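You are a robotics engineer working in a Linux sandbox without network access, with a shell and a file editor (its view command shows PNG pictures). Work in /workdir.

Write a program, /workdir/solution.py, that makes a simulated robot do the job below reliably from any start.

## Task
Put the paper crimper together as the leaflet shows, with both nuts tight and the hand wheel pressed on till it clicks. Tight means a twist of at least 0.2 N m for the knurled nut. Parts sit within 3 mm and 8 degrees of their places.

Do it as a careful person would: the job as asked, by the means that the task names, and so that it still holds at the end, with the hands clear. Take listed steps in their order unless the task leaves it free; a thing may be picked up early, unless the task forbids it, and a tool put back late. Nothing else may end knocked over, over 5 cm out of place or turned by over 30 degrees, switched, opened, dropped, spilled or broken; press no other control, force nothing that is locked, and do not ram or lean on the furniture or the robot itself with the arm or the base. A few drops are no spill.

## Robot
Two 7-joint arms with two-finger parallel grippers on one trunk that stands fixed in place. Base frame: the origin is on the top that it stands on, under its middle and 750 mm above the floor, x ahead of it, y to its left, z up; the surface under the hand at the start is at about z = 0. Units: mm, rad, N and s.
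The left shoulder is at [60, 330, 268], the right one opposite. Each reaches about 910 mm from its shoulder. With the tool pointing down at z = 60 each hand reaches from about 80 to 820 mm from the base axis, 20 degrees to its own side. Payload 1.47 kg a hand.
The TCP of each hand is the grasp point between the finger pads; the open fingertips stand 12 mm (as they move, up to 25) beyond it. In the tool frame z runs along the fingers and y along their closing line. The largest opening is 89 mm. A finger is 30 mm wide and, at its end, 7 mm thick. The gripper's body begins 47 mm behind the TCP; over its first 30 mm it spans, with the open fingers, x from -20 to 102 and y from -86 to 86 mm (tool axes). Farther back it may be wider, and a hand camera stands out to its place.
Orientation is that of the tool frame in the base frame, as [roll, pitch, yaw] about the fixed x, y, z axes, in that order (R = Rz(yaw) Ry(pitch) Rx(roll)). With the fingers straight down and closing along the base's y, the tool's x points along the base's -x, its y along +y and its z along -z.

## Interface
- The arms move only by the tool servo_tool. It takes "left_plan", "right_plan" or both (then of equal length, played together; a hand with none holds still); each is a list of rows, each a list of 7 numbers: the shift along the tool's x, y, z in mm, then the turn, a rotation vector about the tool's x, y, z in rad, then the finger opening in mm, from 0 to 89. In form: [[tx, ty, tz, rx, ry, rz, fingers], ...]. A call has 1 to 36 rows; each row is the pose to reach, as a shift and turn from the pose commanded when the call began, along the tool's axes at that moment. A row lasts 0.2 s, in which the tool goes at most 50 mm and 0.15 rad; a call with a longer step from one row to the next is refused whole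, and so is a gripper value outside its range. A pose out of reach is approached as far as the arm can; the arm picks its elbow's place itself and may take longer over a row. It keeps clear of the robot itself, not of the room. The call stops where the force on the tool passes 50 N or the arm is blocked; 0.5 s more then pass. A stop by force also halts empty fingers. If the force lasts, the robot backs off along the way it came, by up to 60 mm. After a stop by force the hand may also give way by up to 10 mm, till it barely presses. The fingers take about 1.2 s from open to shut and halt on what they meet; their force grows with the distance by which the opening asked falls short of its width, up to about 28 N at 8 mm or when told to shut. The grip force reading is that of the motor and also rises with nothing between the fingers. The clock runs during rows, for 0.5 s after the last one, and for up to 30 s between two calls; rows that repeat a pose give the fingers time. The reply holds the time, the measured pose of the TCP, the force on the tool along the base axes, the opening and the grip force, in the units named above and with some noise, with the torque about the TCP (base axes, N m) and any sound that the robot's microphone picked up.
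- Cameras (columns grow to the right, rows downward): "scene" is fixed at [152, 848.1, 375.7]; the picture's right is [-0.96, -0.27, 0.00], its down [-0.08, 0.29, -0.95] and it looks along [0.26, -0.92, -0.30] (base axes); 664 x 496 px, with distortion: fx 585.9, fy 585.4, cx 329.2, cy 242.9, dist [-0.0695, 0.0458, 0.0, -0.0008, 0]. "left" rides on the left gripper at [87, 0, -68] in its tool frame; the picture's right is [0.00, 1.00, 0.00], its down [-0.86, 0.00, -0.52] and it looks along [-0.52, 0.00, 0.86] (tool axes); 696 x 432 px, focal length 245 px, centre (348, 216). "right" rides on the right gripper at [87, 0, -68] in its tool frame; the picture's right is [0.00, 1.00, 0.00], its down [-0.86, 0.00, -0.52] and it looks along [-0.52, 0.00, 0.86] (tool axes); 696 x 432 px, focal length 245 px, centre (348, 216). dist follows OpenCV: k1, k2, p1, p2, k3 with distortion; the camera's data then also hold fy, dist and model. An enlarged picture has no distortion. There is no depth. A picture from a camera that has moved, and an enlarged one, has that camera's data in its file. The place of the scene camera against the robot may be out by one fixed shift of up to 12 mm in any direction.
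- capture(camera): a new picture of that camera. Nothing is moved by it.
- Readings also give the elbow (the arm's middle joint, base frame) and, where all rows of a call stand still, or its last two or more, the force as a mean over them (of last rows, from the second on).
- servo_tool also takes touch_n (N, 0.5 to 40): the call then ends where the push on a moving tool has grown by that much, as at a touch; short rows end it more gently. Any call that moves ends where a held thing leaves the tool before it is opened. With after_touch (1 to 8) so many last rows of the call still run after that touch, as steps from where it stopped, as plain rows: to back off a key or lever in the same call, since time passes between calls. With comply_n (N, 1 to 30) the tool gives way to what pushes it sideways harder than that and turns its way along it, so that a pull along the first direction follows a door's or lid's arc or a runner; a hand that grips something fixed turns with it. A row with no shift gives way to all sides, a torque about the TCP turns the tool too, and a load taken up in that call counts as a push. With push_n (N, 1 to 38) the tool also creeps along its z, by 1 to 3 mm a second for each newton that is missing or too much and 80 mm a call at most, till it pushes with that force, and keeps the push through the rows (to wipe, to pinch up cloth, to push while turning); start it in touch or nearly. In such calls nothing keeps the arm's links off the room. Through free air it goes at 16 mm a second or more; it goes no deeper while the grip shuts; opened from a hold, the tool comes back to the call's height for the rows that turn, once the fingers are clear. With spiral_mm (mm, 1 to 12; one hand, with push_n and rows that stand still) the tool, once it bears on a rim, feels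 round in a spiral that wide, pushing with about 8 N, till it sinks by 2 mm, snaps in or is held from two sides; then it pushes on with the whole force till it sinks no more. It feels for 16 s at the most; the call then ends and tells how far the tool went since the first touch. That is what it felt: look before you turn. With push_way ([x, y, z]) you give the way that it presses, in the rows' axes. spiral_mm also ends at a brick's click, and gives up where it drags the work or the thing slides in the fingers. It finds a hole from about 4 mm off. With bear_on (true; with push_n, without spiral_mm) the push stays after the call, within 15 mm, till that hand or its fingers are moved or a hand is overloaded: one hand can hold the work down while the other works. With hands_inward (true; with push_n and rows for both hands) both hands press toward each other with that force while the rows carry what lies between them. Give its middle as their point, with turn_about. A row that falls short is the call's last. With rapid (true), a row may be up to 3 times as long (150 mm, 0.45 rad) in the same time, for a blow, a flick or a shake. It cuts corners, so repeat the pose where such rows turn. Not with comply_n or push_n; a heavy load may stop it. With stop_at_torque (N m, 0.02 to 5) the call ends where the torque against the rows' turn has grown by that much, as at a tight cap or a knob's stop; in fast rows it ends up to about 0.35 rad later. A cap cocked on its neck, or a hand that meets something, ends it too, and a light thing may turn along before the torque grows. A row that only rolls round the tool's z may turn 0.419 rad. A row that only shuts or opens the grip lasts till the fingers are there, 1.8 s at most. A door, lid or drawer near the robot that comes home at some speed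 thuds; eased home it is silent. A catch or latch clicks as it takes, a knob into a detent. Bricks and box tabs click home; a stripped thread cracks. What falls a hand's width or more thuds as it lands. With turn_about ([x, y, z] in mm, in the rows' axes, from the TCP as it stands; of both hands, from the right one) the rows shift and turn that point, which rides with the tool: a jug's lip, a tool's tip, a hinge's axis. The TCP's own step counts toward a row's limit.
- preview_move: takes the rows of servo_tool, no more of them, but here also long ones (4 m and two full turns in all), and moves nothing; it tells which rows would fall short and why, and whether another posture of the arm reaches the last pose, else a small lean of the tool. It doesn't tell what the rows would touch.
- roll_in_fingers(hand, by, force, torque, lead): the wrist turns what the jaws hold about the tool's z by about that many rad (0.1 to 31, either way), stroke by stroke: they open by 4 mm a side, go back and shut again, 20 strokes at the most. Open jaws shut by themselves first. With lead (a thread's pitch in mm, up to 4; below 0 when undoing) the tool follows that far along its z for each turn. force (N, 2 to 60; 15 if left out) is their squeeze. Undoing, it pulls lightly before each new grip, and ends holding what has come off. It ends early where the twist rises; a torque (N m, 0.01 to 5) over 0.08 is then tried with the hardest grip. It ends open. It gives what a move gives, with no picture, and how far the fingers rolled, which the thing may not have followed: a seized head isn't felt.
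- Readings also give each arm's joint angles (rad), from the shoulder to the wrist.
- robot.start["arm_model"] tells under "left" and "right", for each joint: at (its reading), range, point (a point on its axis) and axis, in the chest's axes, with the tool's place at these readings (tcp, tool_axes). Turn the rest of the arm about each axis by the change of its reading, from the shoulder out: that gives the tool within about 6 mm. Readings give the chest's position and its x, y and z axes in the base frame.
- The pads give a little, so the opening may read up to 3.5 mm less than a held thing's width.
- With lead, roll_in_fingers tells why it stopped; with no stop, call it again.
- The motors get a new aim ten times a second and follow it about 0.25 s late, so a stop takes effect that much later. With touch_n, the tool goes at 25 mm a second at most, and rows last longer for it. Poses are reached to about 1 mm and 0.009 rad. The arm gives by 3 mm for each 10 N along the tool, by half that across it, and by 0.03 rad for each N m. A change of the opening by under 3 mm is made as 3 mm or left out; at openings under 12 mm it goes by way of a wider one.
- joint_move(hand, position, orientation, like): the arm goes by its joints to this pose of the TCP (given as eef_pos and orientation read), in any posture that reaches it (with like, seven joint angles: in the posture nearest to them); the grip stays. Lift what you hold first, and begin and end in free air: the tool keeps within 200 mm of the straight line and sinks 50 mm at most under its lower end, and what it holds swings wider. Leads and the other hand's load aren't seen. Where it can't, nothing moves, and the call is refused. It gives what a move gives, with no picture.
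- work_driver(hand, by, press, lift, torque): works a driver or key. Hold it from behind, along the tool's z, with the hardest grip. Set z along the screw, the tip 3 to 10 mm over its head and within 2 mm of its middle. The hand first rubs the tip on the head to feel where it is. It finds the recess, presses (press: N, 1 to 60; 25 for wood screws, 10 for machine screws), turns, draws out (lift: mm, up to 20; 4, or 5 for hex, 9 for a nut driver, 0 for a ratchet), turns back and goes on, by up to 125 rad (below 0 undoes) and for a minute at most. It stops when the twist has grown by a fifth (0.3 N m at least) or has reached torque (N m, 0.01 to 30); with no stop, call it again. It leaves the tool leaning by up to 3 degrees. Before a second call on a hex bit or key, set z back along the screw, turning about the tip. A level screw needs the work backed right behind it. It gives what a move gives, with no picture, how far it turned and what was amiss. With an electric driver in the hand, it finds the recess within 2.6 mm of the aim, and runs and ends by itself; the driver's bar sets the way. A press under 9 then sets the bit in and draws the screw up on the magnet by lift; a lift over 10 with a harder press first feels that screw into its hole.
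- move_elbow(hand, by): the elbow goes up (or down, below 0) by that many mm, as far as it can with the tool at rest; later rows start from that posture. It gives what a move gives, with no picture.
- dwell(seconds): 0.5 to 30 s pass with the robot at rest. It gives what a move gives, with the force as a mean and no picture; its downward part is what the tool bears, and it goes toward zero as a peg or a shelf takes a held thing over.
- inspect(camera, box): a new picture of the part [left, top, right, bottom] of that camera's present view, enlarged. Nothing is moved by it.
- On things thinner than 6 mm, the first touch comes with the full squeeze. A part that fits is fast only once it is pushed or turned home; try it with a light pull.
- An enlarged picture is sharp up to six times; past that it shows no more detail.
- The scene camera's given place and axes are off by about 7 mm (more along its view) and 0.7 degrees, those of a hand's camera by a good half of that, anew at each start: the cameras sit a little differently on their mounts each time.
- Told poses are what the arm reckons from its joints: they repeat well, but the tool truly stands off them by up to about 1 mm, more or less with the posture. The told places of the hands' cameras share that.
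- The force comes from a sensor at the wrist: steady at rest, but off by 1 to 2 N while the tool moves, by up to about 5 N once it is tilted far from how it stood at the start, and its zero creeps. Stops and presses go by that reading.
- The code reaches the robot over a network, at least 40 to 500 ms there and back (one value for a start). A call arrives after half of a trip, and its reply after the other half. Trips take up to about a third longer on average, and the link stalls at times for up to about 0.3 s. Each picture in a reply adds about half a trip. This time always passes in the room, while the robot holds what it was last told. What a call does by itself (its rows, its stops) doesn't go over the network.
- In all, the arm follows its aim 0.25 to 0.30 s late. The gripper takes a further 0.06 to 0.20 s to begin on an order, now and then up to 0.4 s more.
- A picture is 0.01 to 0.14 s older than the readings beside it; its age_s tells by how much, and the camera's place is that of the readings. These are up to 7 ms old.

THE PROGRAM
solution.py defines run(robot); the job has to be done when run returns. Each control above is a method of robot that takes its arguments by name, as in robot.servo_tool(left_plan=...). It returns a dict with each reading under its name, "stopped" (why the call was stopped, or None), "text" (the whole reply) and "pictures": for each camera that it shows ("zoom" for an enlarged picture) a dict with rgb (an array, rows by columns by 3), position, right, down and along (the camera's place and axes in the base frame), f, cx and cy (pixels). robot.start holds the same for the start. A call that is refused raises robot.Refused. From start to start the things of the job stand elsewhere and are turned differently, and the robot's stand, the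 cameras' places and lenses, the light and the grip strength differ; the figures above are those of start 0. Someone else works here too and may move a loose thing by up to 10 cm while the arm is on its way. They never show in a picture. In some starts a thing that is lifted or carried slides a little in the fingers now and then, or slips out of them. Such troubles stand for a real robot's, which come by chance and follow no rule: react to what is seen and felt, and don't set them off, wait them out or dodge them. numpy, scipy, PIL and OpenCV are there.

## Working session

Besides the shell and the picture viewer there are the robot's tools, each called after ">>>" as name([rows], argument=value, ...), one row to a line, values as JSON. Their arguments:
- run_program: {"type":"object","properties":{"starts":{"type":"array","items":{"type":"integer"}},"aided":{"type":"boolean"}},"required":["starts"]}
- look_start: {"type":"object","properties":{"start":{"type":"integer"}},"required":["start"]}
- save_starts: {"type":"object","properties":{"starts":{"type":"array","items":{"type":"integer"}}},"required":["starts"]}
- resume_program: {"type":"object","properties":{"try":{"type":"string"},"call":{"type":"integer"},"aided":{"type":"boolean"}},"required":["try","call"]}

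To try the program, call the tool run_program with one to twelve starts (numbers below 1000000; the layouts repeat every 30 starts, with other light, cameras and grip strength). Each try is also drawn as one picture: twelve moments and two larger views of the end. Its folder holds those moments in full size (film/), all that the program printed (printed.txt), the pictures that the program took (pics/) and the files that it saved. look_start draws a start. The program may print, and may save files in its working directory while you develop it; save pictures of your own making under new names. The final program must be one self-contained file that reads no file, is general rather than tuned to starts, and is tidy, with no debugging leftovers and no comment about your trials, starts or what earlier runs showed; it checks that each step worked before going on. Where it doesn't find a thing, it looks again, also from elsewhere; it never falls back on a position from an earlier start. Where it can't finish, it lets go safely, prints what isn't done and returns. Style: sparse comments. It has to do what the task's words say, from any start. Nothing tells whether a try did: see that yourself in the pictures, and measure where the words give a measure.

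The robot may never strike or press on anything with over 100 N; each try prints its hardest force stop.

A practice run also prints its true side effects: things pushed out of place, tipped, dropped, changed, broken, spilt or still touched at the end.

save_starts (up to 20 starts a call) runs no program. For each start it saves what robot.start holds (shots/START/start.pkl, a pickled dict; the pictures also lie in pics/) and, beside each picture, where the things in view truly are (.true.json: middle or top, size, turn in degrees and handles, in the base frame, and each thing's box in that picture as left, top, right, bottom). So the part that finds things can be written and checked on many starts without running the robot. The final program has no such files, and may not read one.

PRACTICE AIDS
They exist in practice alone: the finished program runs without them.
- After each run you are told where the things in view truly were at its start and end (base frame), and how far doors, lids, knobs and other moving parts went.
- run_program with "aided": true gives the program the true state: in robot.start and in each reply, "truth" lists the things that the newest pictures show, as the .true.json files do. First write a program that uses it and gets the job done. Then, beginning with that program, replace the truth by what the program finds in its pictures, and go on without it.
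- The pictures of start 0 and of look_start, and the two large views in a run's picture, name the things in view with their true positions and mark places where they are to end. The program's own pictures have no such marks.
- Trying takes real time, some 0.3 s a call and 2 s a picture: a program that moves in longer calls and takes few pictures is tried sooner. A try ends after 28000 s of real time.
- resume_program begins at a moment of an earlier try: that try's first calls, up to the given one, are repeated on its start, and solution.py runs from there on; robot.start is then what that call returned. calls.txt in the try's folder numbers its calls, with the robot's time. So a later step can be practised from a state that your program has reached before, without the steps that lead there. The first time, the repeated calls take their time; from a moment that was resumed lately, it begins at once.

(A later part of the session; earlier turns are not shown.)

```bash
cd /workdir && cat src/c_arm.py src/d_parts.py
```

```text
# ---------------------------------------------------------------- the arms

CAMERA = pose([86.6, 0, -67.5], np.c_[Y, [-0.856, 0, -0.517], [-0.517, 0, 0.856]])
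UPPER_ARM, FOREARM = np.array([52.5, 0, 293]), np.array([-77.5, 0, 342.5])
HAND = skin([*finger_boxes(38), *BODY_BOXES], 18)
TRAVEL_HEIGHT = 250
MOST_STRAIN = 1.45

Posture = namedtuple("Posture", "strain joints elbow wrist")


def untwisted(q):
    """Like joint angles, with the upper arm's roll taken over by the shoulder."""
    return np.r_[q[0] + q[2] * np.cos(q[1]), q[1], 0, q[3:]]


class Arm:
    def __init__(self, robot, side):
        self.robot, self.side = robot, side
        model = robot.start["arm_model"][side]
        self.limits = np.array(model["range"])
        self.shoulder = np.array(robot.start["chest position"]) + model["point"][0]
        self.outward = np.array([1, np.sign(self.shoulder[1]), 1])
        self.mirror = np.where(np.arange(7) % 2, 1, np.sign(model["axis"][0][2]))
        self.mount, self.tint, self.heard = np.eye(4), None, ""
        self.read(robot.start)
        self.aim, self.asked = self.T, 89.0
        self.kind, self.width, self.held, self.taken, self.origin = None, 0.0, None, None, None
        self.parked, self.spurned = False, []

    def call(self, control, **arguments):
        try:
            return self.read(getattr(self.robot, control)(**arguments))
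        except self.robot.Refused as why:
            raise Failed(f"{control} was refused: {why}") from None

    def read(self, reply):
        def get(name):
            return np.array(reply[f"{self.side}_{name}"], float)
        self.T = pose(get("eef_pos"), Rotation.from_euler("xyz", get("orientation")).as_matrix())
        self.joints, self.opening = get("joint angles"), float(get("opening"))
        self.force, self.torque = get("ft_force"), get("torque")
        self.heard += reply.get("heard") or ""
        return reply

    def postures(self, T):
        """Joint angles, elbow and wrist for each of a range of angles of the last joint."""
        q7 = np.linspace(-2.9, 2.9, 59)
        R6 = T[:3, :3] @ rz(np.pi - q7)
        wrist = T[:3, 3] - 150 * T[:3, 2] + R6 @ [76, 0, -97]
        d = wrist - self.shoulder
        a, b = np.linalg.norm(UPPER_ARM), np.linalg.norm(FOREARM)
        with np.errstate(invalid="ignore"):
            q4 = (np.arccos(((d * d).sum(1) - a * a - b * b) / (2 * a * b))
                  + np.arctan2(UPPER_ARM[0], UPPER_ARM[2]) - np.arctan2(FOREARM[0], FOREARM[2]))
            v = ry(-q4) @ UPPER_ARM + FOREARM
            d6 = np.einsum("nij,ni->nj", R6, d)
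            q6 = np.arctan2(-d6[:, 0], d6[:, 2]) - np.arccos(v[:, 2] / np.hypot(d6[:, 0], d6[:, 2]))
        R5 = R6 @ ry(-q6)
        d5 = np.einsum("nij,ni->nj", R5, d) * np.sign(v[:, :1])
        q5 = -np.arctan2(d5[:, 1], d5[:, 0])
        R3 = R5 @ rz(-q5) @ ry(-q4)
        w = np.where(R3[:, 2, 0] < 0, 1, -1)
        q = np.c_[np.arctan2(w * R3[:, 1, 2], w * R3[:, 0, 2]), w * np.arccos(np.clip(R3[:, 2, 2], -1, 1)),
                  np.arctan2(w * R3[:, 2, 1], -w * R3[:, 2, 0]), q4, q5, q6, q7]
        return q * self.mirror, self.shoulder + R3 @ UPPER_ARM, wrist

    def crowding(self, R, origins):
        """For each place of the tool, what it costs to be that near to the arms' columns or the mast between them."""
        x, y, z = np.moveaxis(HAND @ R.T + np.reshape(origins, (-1, 1, 3)), 2, 0)
        column = np.hypot(x - self.shoulder[0], np.abs(y) - abs(self.shoulder[1])) - 85 - 6 * (z < 45)
        room = np.minimum(column, np.hypot(x, y) - 70).min(1)
        return np.where(room > 0, 0.1 * np.maximum(12 - room, 0), np.inf)

    def posture(self, T):
        """The easiest posture for a pose. Its strain is infinite where there is none."""
        q, elbow, wrist = self.postures(T)
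        room = np.minimum(q - self.limits[:, 0], self.limits[:, 1] - q).min(1)
        strain = (4 * np.maximum(0.3 - room, 0) + np.maximum(540 - elbow[:, 2], 0) / 150
                  + 0.3 * np.abs(q[:, 4]) + 2 * np.maximum(0.5 - q[:, 5], 0))
        strain[~((room > 0.03) & (q[:, 5] > 0.15) & (elbow[:, 2] > 300) & (wrist[:, 2] > 130))] = np.inf
        i = strain.argmin()
        return Posture(strain[i], q[i], elbow[i], wrist[i])

    def spurns(self, T):
        """How often the arm has failed at or above this pose."""
        return sum(alike(shifted(T, Z * (P[2, 3] - T[2, 3])), P, 30, 0.2) for P in self.spurned)

    def rows(self, targets, steps):
        rows, last, back = [], self.aim, inv(self.aim)
        for target, step in zip(targets, steps):
            d = between(last, target)
            n = max(1, int(np.ceil(max(np.linalg.norm(d[:3]) / step, np.linalg.norm(d[3:]) / 0.13))))
            for k in range(1, n + 1):
                T = back @ nudged(last, d * k / n)
                rows.append([*map(float, T[:3, 3]), *map(float, rotvec(T[:3, :3])), self.asked])
            last = target
        return rows

    def play(self, rows, **options):
        return self.call("servo_tool", **{self.side + "_plan": rows}, **options)

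    def note_aim(self, aim):
        """Rows count from the commanded pose, which the arm meets only to half a step."""
        give = 0.6 + 0.3 * np.linalg.norm(self.force), 0.005 + 0.03 * np.linalg.norm(self.torque)
        bound = np.repeat(give, 3)
        self.aim = nudged(self.T, np.clip(between(self.T, aim), -bound, bound))

    def check_load(self):
        if self.kind and self.opening < self.width - 5:
            self.call("dwell", seconds=0.7)
            self.width = self.opening
            if self.opening < 8:
                self.kind = None
                raise Lost("it slipped out of the fingers")

    def move(self, *targets, step=30, **options):
        """Goes in straight lines through the poses, step mm a row. Tells whether nothing stopped it."""
        steps = np.broadcast_to(step, len(targets)).astype(float)
        while len(rows := self.rows(targets, steps)) > 35 and steps.min() < 45:
            steps = np.minimum(steps * 1.1, 45)
        start, stopped = self.aim, self.play(rows + rows[-1:], **options)["stopped"]
        if not stopped:
            self.note_aim(targets[-1])
        elif "row's line" in stopped:
            d = between(start, targets[-1])
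            self.note_aim(nudged(start, d * (between(start, self.T)[:3] @ d[:3]) / max(d[:3] @ d[:3], 1e-6)))
        else:
            self.aim = self.T
        self.check_load()
        return not stopped

    def reach(self, T, step=30):
        self.move(T, step=step)
        if not alike(self.T, T, 3, 0.04):
            self.spurned.append(T)
            raise Failed(f"the {self.side} hand fell short")

    def grip(self, opening):
        self.asked = float(np.clip(opening, 0, 89))
        self.kind = self.kind if opening == 0 else None
        self.play([[0.0] * 6 + [self.asked]] * 3)

    def spin(self, angle, lead=0.0, **options):
        """Rolls the tool about its own axis, advancing by lead in a turn."""
        n = int(abs(angle) / 0.41) + 1
        rows = [[0.0, 0.0, float(lead * a / FULL), 0.0, 0.0, float(a), self.asked] for a in np.linspace(0, angle, n + 1)[1:]]
        aim, stopped = self.aim, self.play(rows, **options)["stopped"]
        self.note_aim(self.T if stopped else aim @ pose(Z * lead * angle / FULL, rot(Z * angle)))
        return not stopped

    def raised(self, T):
        """The pose, lifted until the hand and its load pass over everything."""
        points = np.vstack([HAND, apply(self.held, self.kind.shape.corners)]) if self.kind else HAND
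        return shifted(T, Z * max(0, TRAVEL_HEIGHT - apply(T, points)[:, 2].min()))

    def rise(self):
        up = self.raised(self.aim)
        if up[2, 3] > self.aim[2, 3] + 5:
            self.move(up, step=40)

    def swing(self, T, like):
        """Goes to a pose by the joints. Tells whether the robot found a way."""
        angles = Rotation.from_matrix(T[:3, :3]).as_euler("xyz")
        try:
            self.call("joint_move", hand=self.side, position=T[:3, 3].tolist(), orientation=angles.tolist(), like=like.tolist())
        except Failed:
            return False
        self.note_aim(T)
        self.check_load()
        if not alike(self.T, T, 5, 0.06):
            raise Failed(f"the {self.side} arm stopped on its way")
        return True

    def bearing(self, T):
        return np.arctan2(*(T[:2, 3] - self.shoulder[:2])[::-1])

    def easy(self, bearing, reach, roll):
        """A high, upright pose with its joint angles, that far from the column and with the last joint near roll."""
        place = np.r_[self.shoulder[:2], 380] + rot(Z * bearing) @ X * reach
        poses = [self.raised(pose(place, R @ DOWN)) for R in rz(np.arange(24) * FULL / 24)]
        options = [(T, untwisted(posture.joints)) for T in poses if (posture := self.posture(T)).strain < 1]
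        return min(options, key=lambda option: abs(option[1][6] - roll))

    def travel(self, T):
        """Goes up, and over to above the pose: at once where the robot finds a way, else by easy stopovers."""
        self.rise()
        self.parked, posture = False, self.posture(T)
        like = untwisted(posture.joints if posture.strain < np.inf else self.joints)
        ends = [self.bearing(T), 370, like[6]], [self.bearing(self.T), 370, self.joints[6]]
        over = self.raised(T)
        stops = [(over, like)] + [self.easy(*stop) for stop in np.linspace(*ends, 3)]
        while stops:
            reached = next((i for i, stop in enumerate(stops) if self.swing(*stop)), None)
            if reached is None:
                self.move(stops[-1][0])
            stops = stops[:-1 if reached is None else reached]
        if not alike(self.T, over, 5, 0.06):
            self.spurned.append(T)
            raise Failed(f"the {self.side} arm finds no way there")

    def face(self, eyes, target):
        """Brings the camera to one of the eyes, looking at the target. Tells whether it got there."""
        options = []
        for eye, roll in itertools.product(eyes, np.arange(16) * FULL / 16):
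            T = self.raised(pose(eye, align(Z, unit(target - eye)) @ rot(Z * roll)) @ inv(CAMERA))
            posture = self.posture(T)
            if T[2, 2] < -0.6 and posture.strain < 2 and self.crowding(T[:3, :3], T[:3, 3]) == 0:
                options.append((posture.strain + 2.5 * T[2, 2] + 0.05 * np.abs(posture.joints - self.joints).max(), T))
        for _, T in sorted(options, key=lambda option: option[0])[:12:3]:
            try:
                self.travel(T)
                return True
            except Failed:
                continue
        return False

    def park(self):
        """Stretches out to its own side, which keeps the elbow out of the other arm's way too."""
        if not self.parked:
            self.travel(self.easy(0.9 * self.outward[1], 450, self.joints[6])[0])
            self.parked = True

    def capture(self):
        return View(self.robot.capture(camera=self.side)["pictures"][self.side], self)

    def look(self, points, border=8.0):
        """An enlarged picture that holds the points."""
        q = apply(inv(self.T @ CAMERA @ self.mount), np.reshape(points, (-1, 3)))
        depth = np.maximum(q[:, 2:], 30)
        uv, size = 245 * q[:, :2] / depth + [348, 216], np.array([696, 432])
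        scale = np.clip(((np.ptp(uv, axis=0) + 490 * border / depth.mean()) / size).max(), 1 / 6, 1)
        half = size * scale / 2
        mid = np.clip((uv.min(0) + uv.max(0)) / 2, half, size - half)
        box = np.r_[mid - half, mid + half].round().astype(int).tolist()
        return View(self.robot.inspect(camera=self.side, box=box)["pictures"]["zoom"], self)


# ---------------------------------------------------------------- the parts

class Kind:
    """A kind of part.
    footprint: its length and width from above.
    rests: the ways it can lie, handiest first, each as its upward direction and the turn after which it looks the same.
    pinches: the closing direction, the width and the points that the pads can bear on.
    spins: the turns that leave it the same.
    drop: how far it may slide down to its seat once let go."""

    def __init__(self, name, shape, colour, footprint, rests, pinches, spins, drop=1.0):
        self.name, self.shape, self.colour, self.footprint = name, shape, colour, footprint
        self.rests, self.pinches, self.drop = rests, pinches, drop
        self.spins, self.smooth = [turn(v) for v in spins], len(spins) > 12

    def ups(self, rests):
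        return [spin[:3, :3] @ up for up, _ in rests for spin in self.spins]

    def standing(self, R, ground):
        middle = R @ self.shape.middle
        return pose(ground - [middle[0], middle[1], (self.shape.corners @ R[2]).min()], R)

    def tidied(self, T):
        """A smooth round part's turn about its axis is free: choose the one with its y axis level."""
        across = np.cross(Z, T[:3, 2])
        if not self.smooth or np.linalg.norm(across) < 1e-3:
            return T
        return pose(T[:3, 3], np.c_[np.cross(unit(across), T[:3, 2]), unit(across), T[:3, 2]])


def tipped(degrees):
    return rot(Y * np.radians(degrees)) @ Z


def around(n):
    return [Z * FULL * k / n for k in range(n)]


def patch(middle, a, b):
    u, v = np.meshgrid(np.linspace(-1, 1, 9), np.linspace(-1, 1, 9))
    return middle + np.outer(u, a) + np.outer(v, b)


def diameters(n, width, points, first=0.0):
    return [(R @ Y, width, points @ R.T) for R in rz(first + np.arange(n) * np.pi / n)]


def block(name, colour, drop):
    def flanges(way):
        return np.vstack([patch(u * 8.2 * X, 0.8 * X, 12 * way) for u in ENDS])
    pinches = [(X, 19.6, patch(0, 12 * Y, 12 * Z)), (Y, 26, flanges(Z)), (Z, 26, flanges(Y))]
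    return Kind(name, BLOCK, colour, (22, 22), [(Z, np.pi), (Y, np.pi), (X, np.pi)], pinches,
                [0 * X, np.pi * X, np.pi * Y, np.pi * Z], drop)


ROLLER_PINCHES = diameters(36, 29, patch(0, 4 * X, 14 * Z))
BASE = Kind("frame", FRAME, TEAL, (150, 110), [(Z, np.pi)], [], around(2))
BEARING_BLOCK = block("bearing block", BRASS, 50)
PRESSURE_BLOCK = block("pressure block", BLACK, 5)
DRIVE = Kind("drive roller", DRIVE_ROLLER, STEEL, (120, 24), [(X, FULL)], ROLLER_PINCHES, around(36))
IDLER = Kind("top roller", TOP_ROLLER, PINK, (78, 28), [(X, np.pi)], ROLLER_PINCHES, around(36))
PLATE = Kind("bridge plate", BRIDGE, TEAL, (128, 52), [(Z, np.pi), (Y, FULL), (-Z, np.pi)],
             [(Y, 14.2, patch(19 * Z, 14 * X, 7 * Z)), (X, 32, patch(19 * Z, 5 * Y, 7 * Z))], around(2))
KNURLED_NUT = Kind("nut", NUT, STEEL, (22, 22), [(Z, 0.1), (X, FULL), (-Z, 0.1), (tipped(53), FULL)],
                   diameters(12, 26.4, patch(3.25 * Z, 2 * X, 5.25 * Z)), around(24))
HAND_WHEEL = Kind("hand wheel", WHEEL, MAGENTA, (40, 40), [(Z, FULL / 12), (X, FULL), (-Z, FULL / 12), (tipped(36), FULL)],
                  diameters(6, 45, patch(-0.6 * Z, 7 * X, 6.5 * Z), FULL / 24), around(12))
KINDS = [BEARING_BLOCK, PRESSURE_BLOCK, DRIVE, IDLER, PLATE, KNURLED_NUT, HAND_WHEEL]
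```

```bash
cd /workdir && cat src/e_table.py src/f_plan.py; cat dev/log.py; cat dev/mk; cat dev/sub.py
```

```text
# ---------------------------------------------------------------- the table

LEVELS = np.r_[np.arange(3, 60, 3), np.arange(60, 200, 8), 200, 230, 260]
BOARD_TOP = 9.0
PLACES = np.dstack(np.indices(GRID)) * CELL + CORNER
TO_COLUMN = np.hypot(PLACES[..., 0] - 60, np.abs(PLACES[..., 1]) - 330)
ROBOT_SIDE = (PLACES[..., 0] < 120) | (TO_COLUMN < 90)
IN_REACH = (np.abs(PLACES - [290, 0]) < [290, 600]).all(2) & (TO_COLUMN > 85) & (np.linalg.norm(PLACES, axis=2) > 70)


def cells(points):
    i = np.rint((np.asarray(points)[..., :2] - CORNER) / CELL).astype(int)
    return i[..., 0].clip(0, GRID[0] - 1), i[..., 1].clip(0, GRID[1] - 1)


def disc(radius):
    n = 2 * int(round(radius / CELL)) + 1
    return cv2.getStructuringElement(cv2.MORPH_ELLIPSE, (n, n))


def relief(shape, T):
    """The height of a shape over the table's grid."""
    heights = np.zeros(GRID, np.float32)
    for solid in shape.solids:
        points = apply(T, solid)
        mask = np.zeros(GRID, np.uint8)
        hull = cv2.convexHull(np.rint((points[:, 1::-1] - CORNER[::-1]) / CELL * 8).astype(np.int32))
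        heights = np.maximum(heights, cv2.fillConvexPoly(mask, hull, 1, shift=3) * np.float32(points[:, 2].max()))
    return heights


def votes(views, colour, z):
    """For each cell, the share of the views that show this colour there."""
    maps = np.array([view.from_above(z) for view in views])
    return ((maps == colour).sum(0) / ((maps != UNSEEN).sum(0) + 0.5)).astype(np.float32)


class Table:
    """What stands on the table: all the space that no picture has looked through to bare wood.
    What floats after the first pictures was only out of sight. Later pictures can only lower the tops."""

    def __init__(self, views):
        self.bare = np.zeros((len(LEVELS), *GRID), np.uint8)
        for view in views:
            self.carve(view)
        floating = np.logical_or.accumulate(~self.solid()[LEVELS > 40])
        self.bare[LEVELS > 40] |= floating.astype(np.uint8) * 2
        self.ground = np.zeros(GRID, np.float32)
        wood, board = votes(views, TABLE, BOARD_TOP), votes(views, BOARD, BOARD_TOP)
        mask = cv2.morphologyEx(((board > wood) & (PLACES[..., 0] > 60)).astype(np.uint8), cv2.MORPH_OPEN, disc(8))
        for outline in cv2.findContours(cv2.morphologyEx(mask, cv2.MORPH_CLOSE, disc(10)), cv2.RETR_EXTERNAL,
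                                        cv2.CHAIN_APPROX_NONE)[0]:
            if cv2.contourArea(outline) * CELL ** 2 > 15000:
                cv2.fillConvexPoly(self.ground, np.rint(cv2.boxPoints(cv2.minAreaRect(outline))).astype(np.int32), BOARD_TOP)

    def carve(self, view):
        for bare, z in zip(self.bare, LEVELS):
            if z < view.eye[2] - 30:
                classes = view.from_above(z)
                bare += ((classes == TABLE) | (classes == BOARD)) & (bare < 2)

    def solid(self):
        return self.bare < np.where(LEVELS < 100, 2, 1)[:, None, None]

    def heights(self):
        heights = self.ground.copy()
        for solid, z, top in zip(self.solid(), LEVELS, np.r_[LEVELS[1:], 300]):
            heights[solid & (z > self.ground) & ~ROBOT_SIDE] = top
        return heights

    def take(self, shape, T):
        self.bare[:, cv2.dilate(relief(shape, T), disc(4)) > 0] = 2

    def put(self, shape, T):
        self.bare[LEVELS[:, None, None] < relief(shape, T)] = 0


def spots(kind, views, skip=0):
    """Where things of the kind's colour and size lie, likeliest first, each with its turn."""
    shares = votes(views, kind.colour, 12 if kind is BASE else 22) * (skip == 0)
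    half = np.array(kind.footprint) / 2
    n = int((np.hypot(*half) + 20) / CELL)
    x, y = np.mgrid[-n:n + 1, -n:n + 1] * CELL
    yaws, scores = np.arange(0, np.pi, np.pi / 30 if half[0] > half[1] else np.pi), []
    for yaw in yaws:
        beyond = np.maximum(np.abs(x * np.cos(yaw) + y * np.sin(yaw)) - half[0],
                            np.abs(y * np.cos(yaw) - x * np.sin(yaw)) - half[1])
        inside, rim = beyond < 0, (beyond > 2) & (beyond < 16)
        scores.append(cv2.filter2D(shares, -1, (inside / inside.sum() - rim / rim.sum()).astype(np.float32)))
    score = np.max(scores, 0) * IN_REACH
    peaks = np.argwhere((score == cv2.dilate(score, np.ones((17, 17)))) & (score > 0.17))
    score[ROBOT_SIDE] /= 2
    return [(PLACES[i, j], yaws[np.argmax([s[i, j] for s in scores])])
            for i, j in sorted(peaks, key=lambda p: -score[p[0], p[1]])]


def overlap(kind, T, views, others):
    """How well the shape covers the part's colour: the share of it that has this colour, less what spills over."""
    inside, beside = [], []
    for view in views:
        v, u = 3 * np.argwhere((view.silhouette(kind.shape, T, 3) * (view.colours != UNSEEN))[::3, ::3]).T
        behind = view.eye + 800 * view.rays(np.c_[u, v])
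        own, rest = cover([(kind.shape, T)], behind, view.eye), cover(others, behind, view.eye, 0.5)
        inside.append(view.colours[v, u][own > rest])
        beside.append(view.colours[v, u][own + rest == 0])
    inside, beside = np.concatenate(inside), np.concatenate(beside)
    if len(inside) < 20:
        return 0.0
    return (inside == kind.colour).mean() - (beside == kind.colour).sum() / len(inside)


def centred(kind, views, point):
    """The point where the lines of sight to a small part's colour meet."""
    for _ in range(3):
        A, b = np.eye(3) * 0.05, point * 0.05
        for view in views:
            uv, q = view.project(point)
            pixels = np.argwhere(view.colours == kind.colour)[:, ::-1]
            pixels = pixels[np.linalg.norm(pixels - uv, axis=1) < (kind.shape.radius + 2) * view.f / q[2]]
            if len(pixels) > 100:
                ray = unit(view.rays(pixels).mean(0))
                across = np.eye(3) - np.outer(ray, ray)
                A, b = A + across, b + across @ view.eye
        point = np.linalg.solve(A, b)
    return point


def locate(kind, views, place, yaw, ground, others=()):
    """Tries every way that a part can lie at a place. Gives the best pose and how well it fits."""
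    if kind.footprint[0] > kind.footprint[1]:
        turns, shifts = np.pi, [rot(Z * yaw) @ X * d for d in (-8, 0, 8)]
    else:
        turns, shifts = np.pi / 8, [0]
        place = centred(kind, views, np.r_[place, ground[cells(place)] + 12])[:2]
    foot = np.r_[place, ground[cells(place + 6 * ring(8)[:, :2])].mean()]
    starts = [kind.standing(rot(Z * (yaw + a)) @ align(up, Z), foot + shift) for up, span in kind.rests
              for a in np.arange(0, span - 0.01, turns) for shift in shifts]
    rough = sorted((fit(kind.shape, T, views, COARSE[1:6], others, slack=0.8) for T in starts), key=lambda t: -t[1])
    close = [fit(kind.shape, T, views, NEAR[2:] + FINE[2:], others) for T, _ in rough[:6]]
    T, score = max(close, key=lambda t: t[1] + 0.5 * overlap(kind, t[0], views, others))
    T = kind.tidied(T)
    up = max(kind.ups(kind.rests), key=lambda up: T[2, :3] @ up)
    if T[2, :3] @ up > 0.988:
        flat = pose(T[:3, 3], align(T[:3, :3] @ up, Z) @ T[:3, :3])
        flat, again = fit(kind.shape, flat, views, FINE, others, (flat, np.eye(3), [5, 5, 5, 1e-4, 1e-4, 1]))
        if again > score - 0.04:
            T, score = kind.tidied(flat), again
    return T, score * (overlap(kind, T, views, others) > 0.2)


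# ---------------------------------------------------------------- choosing grasps

Grasp = namedtuple("Grasp", "R origins costs width rough")
Goal = namedtuple("Goal", "T cost drop seat")
Plan = namedtuple("Plan", "cost arm tool width gap rough goal")

GAPS = np.array([13.0, 7.0])
BODY = skin(BODY_BOXES, 11)
LEAST_UPRIGHT = 0.47
TALL = 130


@cache
def finger_points(width, gap):
    return np.vstack([skin(finger_boxes(width + gap), 5), skin(finger_boxes(width)[:2], 5)])


def rough_pinches(kind, T):
    """Pinches across whatever edges stand out. The part may swivel in them, so they only serve to shift it."""
    for across in ring(24)[:12] @ T[:3, :3]:
        reach = kind.shape.p @ across
        points = kind.shape.p[(reach > reach.max() - 1.5) | (reach < reach.min() + 1.5)]
        middle = (reach.max() + reach.min()) / 2
        if np.ptp(reach) < 60:
            yield across, round(np.ptp(reach)) + 1.5, points + np.outer(middle - points @ across, across)


def grasps(kind, T, rough=False):
    """Each turn of the tool that can take the part, with the places for it, in the part's axes."""
    up, faces = T[2, :3], skin(kind.shape.boxes, 4)
    for across, width, points in rough_pinches(kind, T) if rough else kind.pinches:
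        if abs(across @ up) > 0.55:
            continue
        tip, middle = fingertip(width), points.mean(0)
        shoulders = faces[np.abs((faces - middle) @ across) > width / 2 + 1] - middle
        offsets = np.array([[x, 0, tip - depth] for x in (-12, -9, -4.5, 0, 4.5, 9, 12) for depth in range(-7, 15, 2)])
        for side, lean in itertools.product(ENDS, np.radians(np.arange(-60, 61, 7.5))):
            along = rot(across * lean) @ unit(across * (across @ up) - up)
            R = np.c_[np.cross(side * across, along), side * across, along]
            x, _, z = np.moveaxis((points - middle) @ R + offsets[:, None], 2, 0)
            covered = (np.abs(x) < 14) & (z < tip - 1.5)
            count = covered.sum(1) + 1e-9
            spread = sum((v * v * covered).sum(1) / count - ((v * covered).sum(1) / count) ** 2 for v in (x, z))
            x, y, z = np.moveaxis(shoulders @ R + offsets[:, None], 2, 0)
            struck = ((np.abs(x) < 17.5) & (np.abs(y) < width / 2 + 20) & (z < tip + 2)).any(1)
            rear = ((kind.shape.corners - middle) @ along).min() + offsets[:, 2]
            good = (count > (0.6 if rough else 0.25) * len(points)) & (spread > 2.3 ** 2) & ~struck & (rear > -42)
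            costs = (0.8 * (1 - count / len(points)) + 5 / np.sqrt(spread + 1) - 0.5
                     + 0.003 * offsets[:, 0] ** 2 + 0.01 * np.abs(tip - 9 - offsets[:, 2]))
            if good.any() and along @ up < -LEAST_UPRIGHT:
                yield Grasp(R, middle - offsets[good] @ R.T, costs[good], width, rough)


class Room:
    """Judges poses of the hand against what stands on the table.
    hull: heights that err on the large side, so that their very rim may be touched at a cost. known: exact heights.
    Tall things may have thin tips and topple easily: they get a wider berth."""

    def __init__(self, hull, known):
        self.heights = np.maximum(cv2.morphologyEx(hull, cv2.MORPH_OPEN, disc(2)), known)
        self.firm = np.maximum(cv2.erode(hull, disc(4)), known)
        tall = cv2.dilate(cv2.morphologyEx((hull > TALL).astype(np.float32), cv2.MORPH_OPEN, disc(6)), disc(18))
        self.wider = {r: cv2.dilate(np.maximum(self.firm, tall * (TALL + 80)), disc(r)) for r in (8, 20, 50)}
        self.near = cv2.dilate(self.heights, disc(4))
        self.judged = {}

    def dips(self, R, origins, points, *maps):
        """For each map and origin, how far the points reach below the heights."""
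        points = points @ R.T
        rough = points + origins.mean(0)
        points = points[self.wider[50][cells(rough)] > rough[:, 2] - 30] + origins[:, None]
        where = cells(points)
        return [(heights[where] - points[..., 2]).max(1, initial=-30) for heights in maps]

    def strain(self, arm, T):
        posture = arm.posture(T)
        if posture.strain > MOST_STRAIN:
            return np.inf
        links = np.vstack([np.linspace(T[:3, 3] - 247 * T[:3, 2], posture.wrist, 3),
                           np.linspace(posture.wrist, posture.elbow, 8)])
        high = arm.posture(arm.raised(T)).strain
        if (self.wider[50][cells(links)] > links[:, 2] - 55).any() or high > MOST_STRAIN + 0.5:
            return np.inf
        across = max(0, -T[1, 3] * arm.outward[1] - 110) / 50
        level_sight = 1.5 * max(0, -T[2, 0] - 0.3)
        return max(posture.strain, high - 0.3) + across + level_sight + 4 * arm.spurns(T)

    def costs(self, arm, grasp, T, gap, drop=0.0):
        """What it costs to have the part at T with each place of the grasp, and how far above T it must stay."""
        R, origins = T[:3, :3] @ grasp.R, apply(T, grasp.origins)
        key = (arm.side, (R.round(3) + 0).tobytes(), (origins.round(1) + 0).tobytes(), grasp.width, gap, drop)
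        if key not in self.judged:
            self.judged[key] = np.full(len(origins), np.inf), np.zeros(len(origins))
            cost = self.strain(arm, pose(origins[grasp.costs.argmin()], R))
            if cost < np.inf:
                tips, *close = self.dips(R, origins, finger_points(grasp.width, gap), self.firm, self.heights, self.near)
                body, body_close = self.dips(R, origins, BODY, self.wider[8], self.wider[20])
                lift = np.maximum(np.maximum(tips + 1.5, body + 4), 0)
                cost += (0.2 * np.clip(close[0] + 1.5 - lift, 0, 8) + 0.12 * np.clip(close[1] + 4 - lift, 0, 6)
                         + 0.04 * np.clip(body_close + 10 - lift, 0, 10) + lift / (drop + 3)
                         + 0.5 * np.arccos(np.clip(-R[2, 2], -1, 1)) + abs(R[2, 1]))
                if origins[0, 0] < 280:
                    cost += arm.crowding(R, origins)
                self.judged[key] = np.where(lift > drop, np.inf, cost), lift
        return self.judged[key]

    def search(self, arms, kind, T, goals, rough=False):
        """The cheapest way to take the part at T to one of the goals, or None."""
        turns = np.array([goal.T[2, :3] for goal in goals]).reshape(-1, 3)
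        prices = np.array([goal.cost for goal in goals])
        leads = []
        for grasp, arm in itertools.product(grasps(kind, T, rough), arms):
            _, slant, upright = (turns @ grasp.R).T
            fitting = np.flatnonzero((upright < -LEAST_UPRIGHT) & (np.abs(slant) < 0.55))
            if len(fitting):
                picks = grasp.costs + [self.costs(arm, grasp, T, gap)[0] + 0.04 * (GAPS[0] - gap) for gap in GAPS]
                bounds = picks.min() + prices + 0.5 * np.arccos(np.clip(-upright, -1, 1)) + np.abs(slant)
                leads += [(bounds[i], arm, grasp, picks, goals[i]) for i in fitting if bounds[i] < np.inf]
        best = None
        for bound, arm, grasp, picks, goal in sorted(leads, key=lambda lead: lead[0])[:5000]:
            if best and bound > best.cost:
                break
            total = picks + self.costs(arm, grasp, goal.T, GAPS[1], goal.drop)[0] + goal.cost
            g, i = np.unravel_index(total.argmin(), total.shape)
            if total[g, i] < (best.cost if best else np.inf):
                best = Plan(total[g, i], arm, pose(grasp.origins[i], grasp.R), grasp.width, GAPS[g], rough, goal)
        return best

    def best_goal(self, arm, goals):
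        """The easiest goal for the part as the arm holds it, and how far above it the part must be let go."""
        tool = inv(arm.held)
        grasp, options = Grasp(tool[:3, :3], tool[None, :3, 3], np.zeros(1), arm.width, False), []
        for goal in goals:
            if (goal.T @ tool)[2, 2] < 0.07 - LEAST_UPRIGHT:
                cost, lift = self.costs(arm, grasp, goal.T, GAPS[1], goal.drop + 3)
                options.append((cost[0] + goal.cost + 0.3 * apart(arm.T, goal.T @ tool)[1], goal, lift[0]))
        cost, goal, lift = min(options, key=lambda option: option[0], default=(np.inf, None, 0))
        if cost == np.inf:
            raise Failed(f"the {arm.kind.name} can't be placed as it is held")
        return goal, lift

    def clearings(self, ground, near):
        """Up to three free, flat places within easy reach, each with its cost."""
        flat = (self.heights <= ground) & (cv2.morphologyEx(ground, cv2.MORPH_GRADIENT, disc(2)) == 0)
        space = ndimage.distance_transform_edt(flat) * CELL
        free = ndimage.distance_transform_edt(self.heights <= ground) * CELL
        cost = (np.maximum(90 - free, 0) + 0.1 * np.linalg.norm(PLACES - near, axis=2)
                + 0.3 * np.abs(PLACES[..., 0] - 320) + 0.3 * np.maximum(np.abs(PLACES[..., 1]) - 300, 0))
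        cost[(space < 30) | (PLACES[..., 0] < 220) | (PLACES[..., 0] > 450)] = np.inf
        places = []
        while len(places) < 3 and cost.min() < np.inf:
            i = np.unravel_index(cost.argmin(), GRID)
            places.append((np.r_[PLACES[i], ground[i]], cost[i] / 60))
            cost[np.linalg.norm(PLACES - PLACES[i], axis=2) < 70] = np.inf
        return places


def resting_goals(kind, ups, places):
    """The ways to set a part down at the places with one of these directions of its own upward."""
    turns = {}
    for up, yaw in itertools.product(ups, rz(np.arange(24) * FULL / 24)):
        R = yaw @ align(up, Z)
        turns[(R.round(2) + 0).tobytes()] = R
    return [Goal(kind.standing(R, place), cost, 6.0, None) for R in turns.values() for place, cost in places]


# ======== dev logging
import pickle, time, os
np.set_printoptions(precision=1, suppress=True, linewidth=200)
_S = dict(n=0, t=0, k=0, d=0, truth=[], fits=[])
def fmt(T): return f"{T[:3,3].round(1)}{np.degrees(rotvec(T[:3,:3])).round(0)}"
def say(*a): print(f"#{_S['n']} {_S['t']:.0f}s" + '  ' * _S['d'], *a, file=_LOG, flush=True)
_LOG = open('log.txt', 'w'); _print = print
def print(*a, **k):
    _print(*a, **k)
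    if 'file' not in k: _print('>>>', *a, file=_LOG, flush=True)
class Spy:
    def __init__(s, r): s.r = r; s.start = r.start; s.Refused = r.Refused
    def __getattr__(s, name):
        f = getattr(s.r, name)
        def g(**k):
            _S['n'] += 1
            try: r = f(**k)
            except s.Refused as e: say('  REFUSED', name, str(e)[:20], np.array(k.get('position'))); raise
            _S['t'] = r.get('time_s', _S['t'])
            if r.get('truth'): _S['truth'] = r['truth']
            h = k.get('hand') or ('left' if 'left_plan' in k else 'right')
            ex = {a: (v[:90] if isinstance(v, str) else v) for a, v in r.items() if not a.startswith(('left', 'right', 'chest')) and a not in ('text', 'time_s', 'pictures', 'truth', 'stops so far') and v}
            ex = {a: (v[8:20] + v[-22:] if a == 'stopped' and 'row' in v else v) for a, v in ex.items() if not a.startswith('stopped in')}
            if _S.get('press') and name == 'servo_tool': say('   press', np.array(r[h + '_eef_pos']), 'F', np.array(r[h + '_ft_force']), f"{np.linalg.norm(r[h + '_ft_force'][:2]):.1f}", 'M', np.array(r[h + '_torque']) * 100)
            if ex: say('  !', name, ex, np.array(r.get(h + '_eef_pos')), 'F', np.array(r.get(h + '_ft_force')), 'op', r.get(h + '_opening'))
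            return r
        return g
def _draw(name, shape, T, views, others=()):
    ims = []
    for v in views:
        im = v.rgb[:, :, ::-1].copy(); M = v.match(shape, T, 1, others)
        if M is not None:
            for p, w in zip(v.project(M[0])[0], M[4]): cv2.circle(im, tuple(int(round(x)) for x in p), 1, (255, 0, 255) if w < 1 else (0, 0, 255), -1)
        ims.append(cv2.resize(im, (696, 432)))
    cv2.imwrite(f"v{_S['n']:04d}_{name}.jpg", np.hstack(ims), [cv2.IMWRITE_JPEG_QUALITY, 80])
_fit = fit
def fit(shape, T, views, reaches=NEAR, others=(), prior=None, slack=0.35):
    r = _fit(shape, T, views, reaches, others, prior, slack); _S['fits'].append((shape, r[0], views, others, r[1], T)); return r
def _best(name):
    if not _S['fits']: return ''
    f = max(_S['fits'], key=lambda f: f[4]); _draw(name, *f[:4]); return f'{f[4]:.2f}'
def _wrap(cls, name, before=None, after=None):
    f = getattr(cls, name)
    def g(self, *a, **k):
        x = before(self, *a, **k) if before else None
        _S['d'] += 1; _S['fits'] = []
        try: r = f(self, *a, **k)
        except Failed as e: _S['d'] -= 1; say(name, 'FAILED', e, _best(name + '_fail')); _S['fits'] = []; raise
        _S['d'] -= 1
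        if after: after(self, r, x, *a, **k)
        return r
    setattr(cls, name, g)
def _lean(P): return round(np.degrees(np.arccos(np.clip(-P[2, 2], -1, 1))))
def _heat(job, name):
    cv2.imwrite(f"v{_S['n']:04d}_{name}.png", cv2.applyColorMap((np.sqrt(np.clip(job.room().heights / 180, 0, 1)) * 255).astype(np.uint8), cv2.COLORMAP_TURBO)[::-1, ::-1])
_loc = locate
def locate(kind, views, place, yaw, ground, others=()):
    T, s = _loc(kind, views, place, yaw, ground, others); _draw('locate', kind.shape, T, views, others)
    say('locate', kind.name, place, '->', fmt(T), 'up', T[2, :3].round(2), f'{s:.2f}', len(views)); return T, s
def _survey(s, r, x):
    say('survey', fmt(s.frame), [between(np.eye(4), a.mount)[:3] for a in s.arms], {k.name[:3]: [p.astype(int).tolist() for p, _ in v[:4]] for k, v in s.loose.items()}); _heat(s, 'survey')
_wrap(Job, 'survey', None, _survey)
def _plan(s, p, x, kind, T, *a):
    if p is None: say('plan NONE'); _heat(s, 'none'); pickle.dump((s.table.bare, s.table.ground, s.frame, T, kind.name, [(k.name, q.T) for k, q in s.built]), open(f"none{_S['n']}.pk", 'wb')); return
    say(f"plan {'ROUGH ' * p.rough}{p.arm.side} c{p.cost:.1f} w{p.width:.0f} g{p.gap:.0f} {_lean(T @ p.tool)}>{_lean(p.goal.T @ p.tool)}", 'seat' if p.goal.seat else p.goal.T[:3, 3])
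_wrap(Job, 'plan', None, _plan)
_wrap(Job, 'pick', None, lambda s, r, x, k, T, p: say('picked', 'ov', _S['ov'], _best('pick'), 'op', p.arm.opening, 'held', between(inv(p.tool), p.arm.held)[:3], 'F', p.arm.force))
def _dm(A, B): d = between(A, B); return f"{d[:3]}{np.degrees(d[3:])}"
_wrap(Job, 'see_load', lambda s, a: a.held, lambda s, r, x, a: say('load', _best('load'), _dm(x, a.held)))
_wrap(Job, 'see_frame', lambda s, a: s.frame, lambda s, r, x, a: say('frame', _best('frame'), _dm(x, s.frame)))
_wrap(Job, 'see_stub', None, lambda s, r, x, a, seat: say('stub', _best('stub'), seat.T[:3, 3]))
def _seated(s, r, x, k, seat):
    fs = [f for f in _S['fits'] if f[0] is k.shape]; _S['fits'] = fs
    say('SEATED' if r else 'NOT SEATED', k.name, 'ov', _S['ov'], _best('seated'), fs and _dm(inv(s.frame) @ max(fs, key=lambda f: f[4])[5], inv(s.frame) @ max(fs, key=lambda f: f[4])[1]))
_wrap(Job, 'seated', None, _seated)
_wrap(Job, 'release', lambda s, a: say('release', a.kind and fmt(inv(s.frame) @ a.T @ a.held), 'F', a.force, 'lean', _lean(a.T)))
for _n in ('insert', 'set_down', 'tighten', 'press'): _wrap(Job, _n, lambda s, *a, _n=_n, **k: say(_n))
_wrap(Job, 'stub_end', None, lambda s, r, x: say('end', r))
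_run = run
def run(robot):
    t0 = time.time(); _run(Spy(robot)); say('real', round(time.time() - t0), 'cpu', round(time.process_time()))
_ov = overlap
def overlap(kind, T, views, others):
    r = _ov(kind, T, views, others); _S['ov'] = round(r, 2); return r

_look = Arm.look
def _lk(self, *a):
    _S['view'] = v = _look(self, *a); return v
Arm.look = _lk
def _pack(v): return dict(rgb=cv2.imencode('.jpg', v.rgb, [cv2.IMWRITE_JPEG_QUALITY, 95])[1], told=v.told, f=v.f, centre=v.centre, mount=v.arm.mount, tint=v.arm.tint, opening=v.arm.opening, side=v.arm.side)
_sl = Job.see_load
def _see_load(s, arm):
    before, kind = arm.held, arm.kind
    try: _sl(s, arm)
    finally:
        with open('loads.pk', 'ab') as f: pickle.dump((_S['n'], kind.name, _pack(_S['view']), before, arm.held, s.frame, [(k.name, q.T) for k, q in s.built], arm.origin), f)
        _draw('load', kind.shape, _S['view'].tool @ arm.held, [_S['view']])
Job.see_load = _see_load
_pr = Job.press
def _press(s, arm, *a):
    _S['press'] = 1
    try:
        _pr(s, arm, *a)
        if EXTRA:
            A, d = arm.aim, unit(between(a[0](1), a[0](0))[:3])
            for k in (4, 6, 8, 10): arm.move(shifted(A, d * k), step=2)
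            arm.move(shifted(A, d * 6), step=2)
    finally: _S['press'] = 0
Job.press = _press
EXTRA = 1
#!/bin/sh
cd /workdir; if [ "$1" = final ]; then cat src/*.py > solution.py; else cat src/*.py dev/log.py "$@" > solution.py; fi; python -c "import ast;ast.parse(open('/workdir/solution.py').read())"; python -m pyflakes solution.py 2>/dev/null | head
def sub(f,*pairs):
    f='/workdir/src/'+[x for x in __import__('os').listdir('/workdir/src') if x.startswith(f)][0]; s=open(f).read()
    for a,b in zip(pairs[::2],pairs[1::2]):
        assert s.count(a)==1,(s.count(a),a); s=s.replace(a,b)
    open(f,'w').write(s)
def span(f,a,b,new):
    f='/workdir/src/'+[x for x in __import__('os').listdir('/workdir/src') if x.startswith(f)][0]; s=open(f).read()
    assert s.count(a)==1,(s.count(a),a); i=s.index(a); j=s.index(b,i+1) if b else len(s)
    open(f,'w').write(s[:i]+new+s[j:])
```

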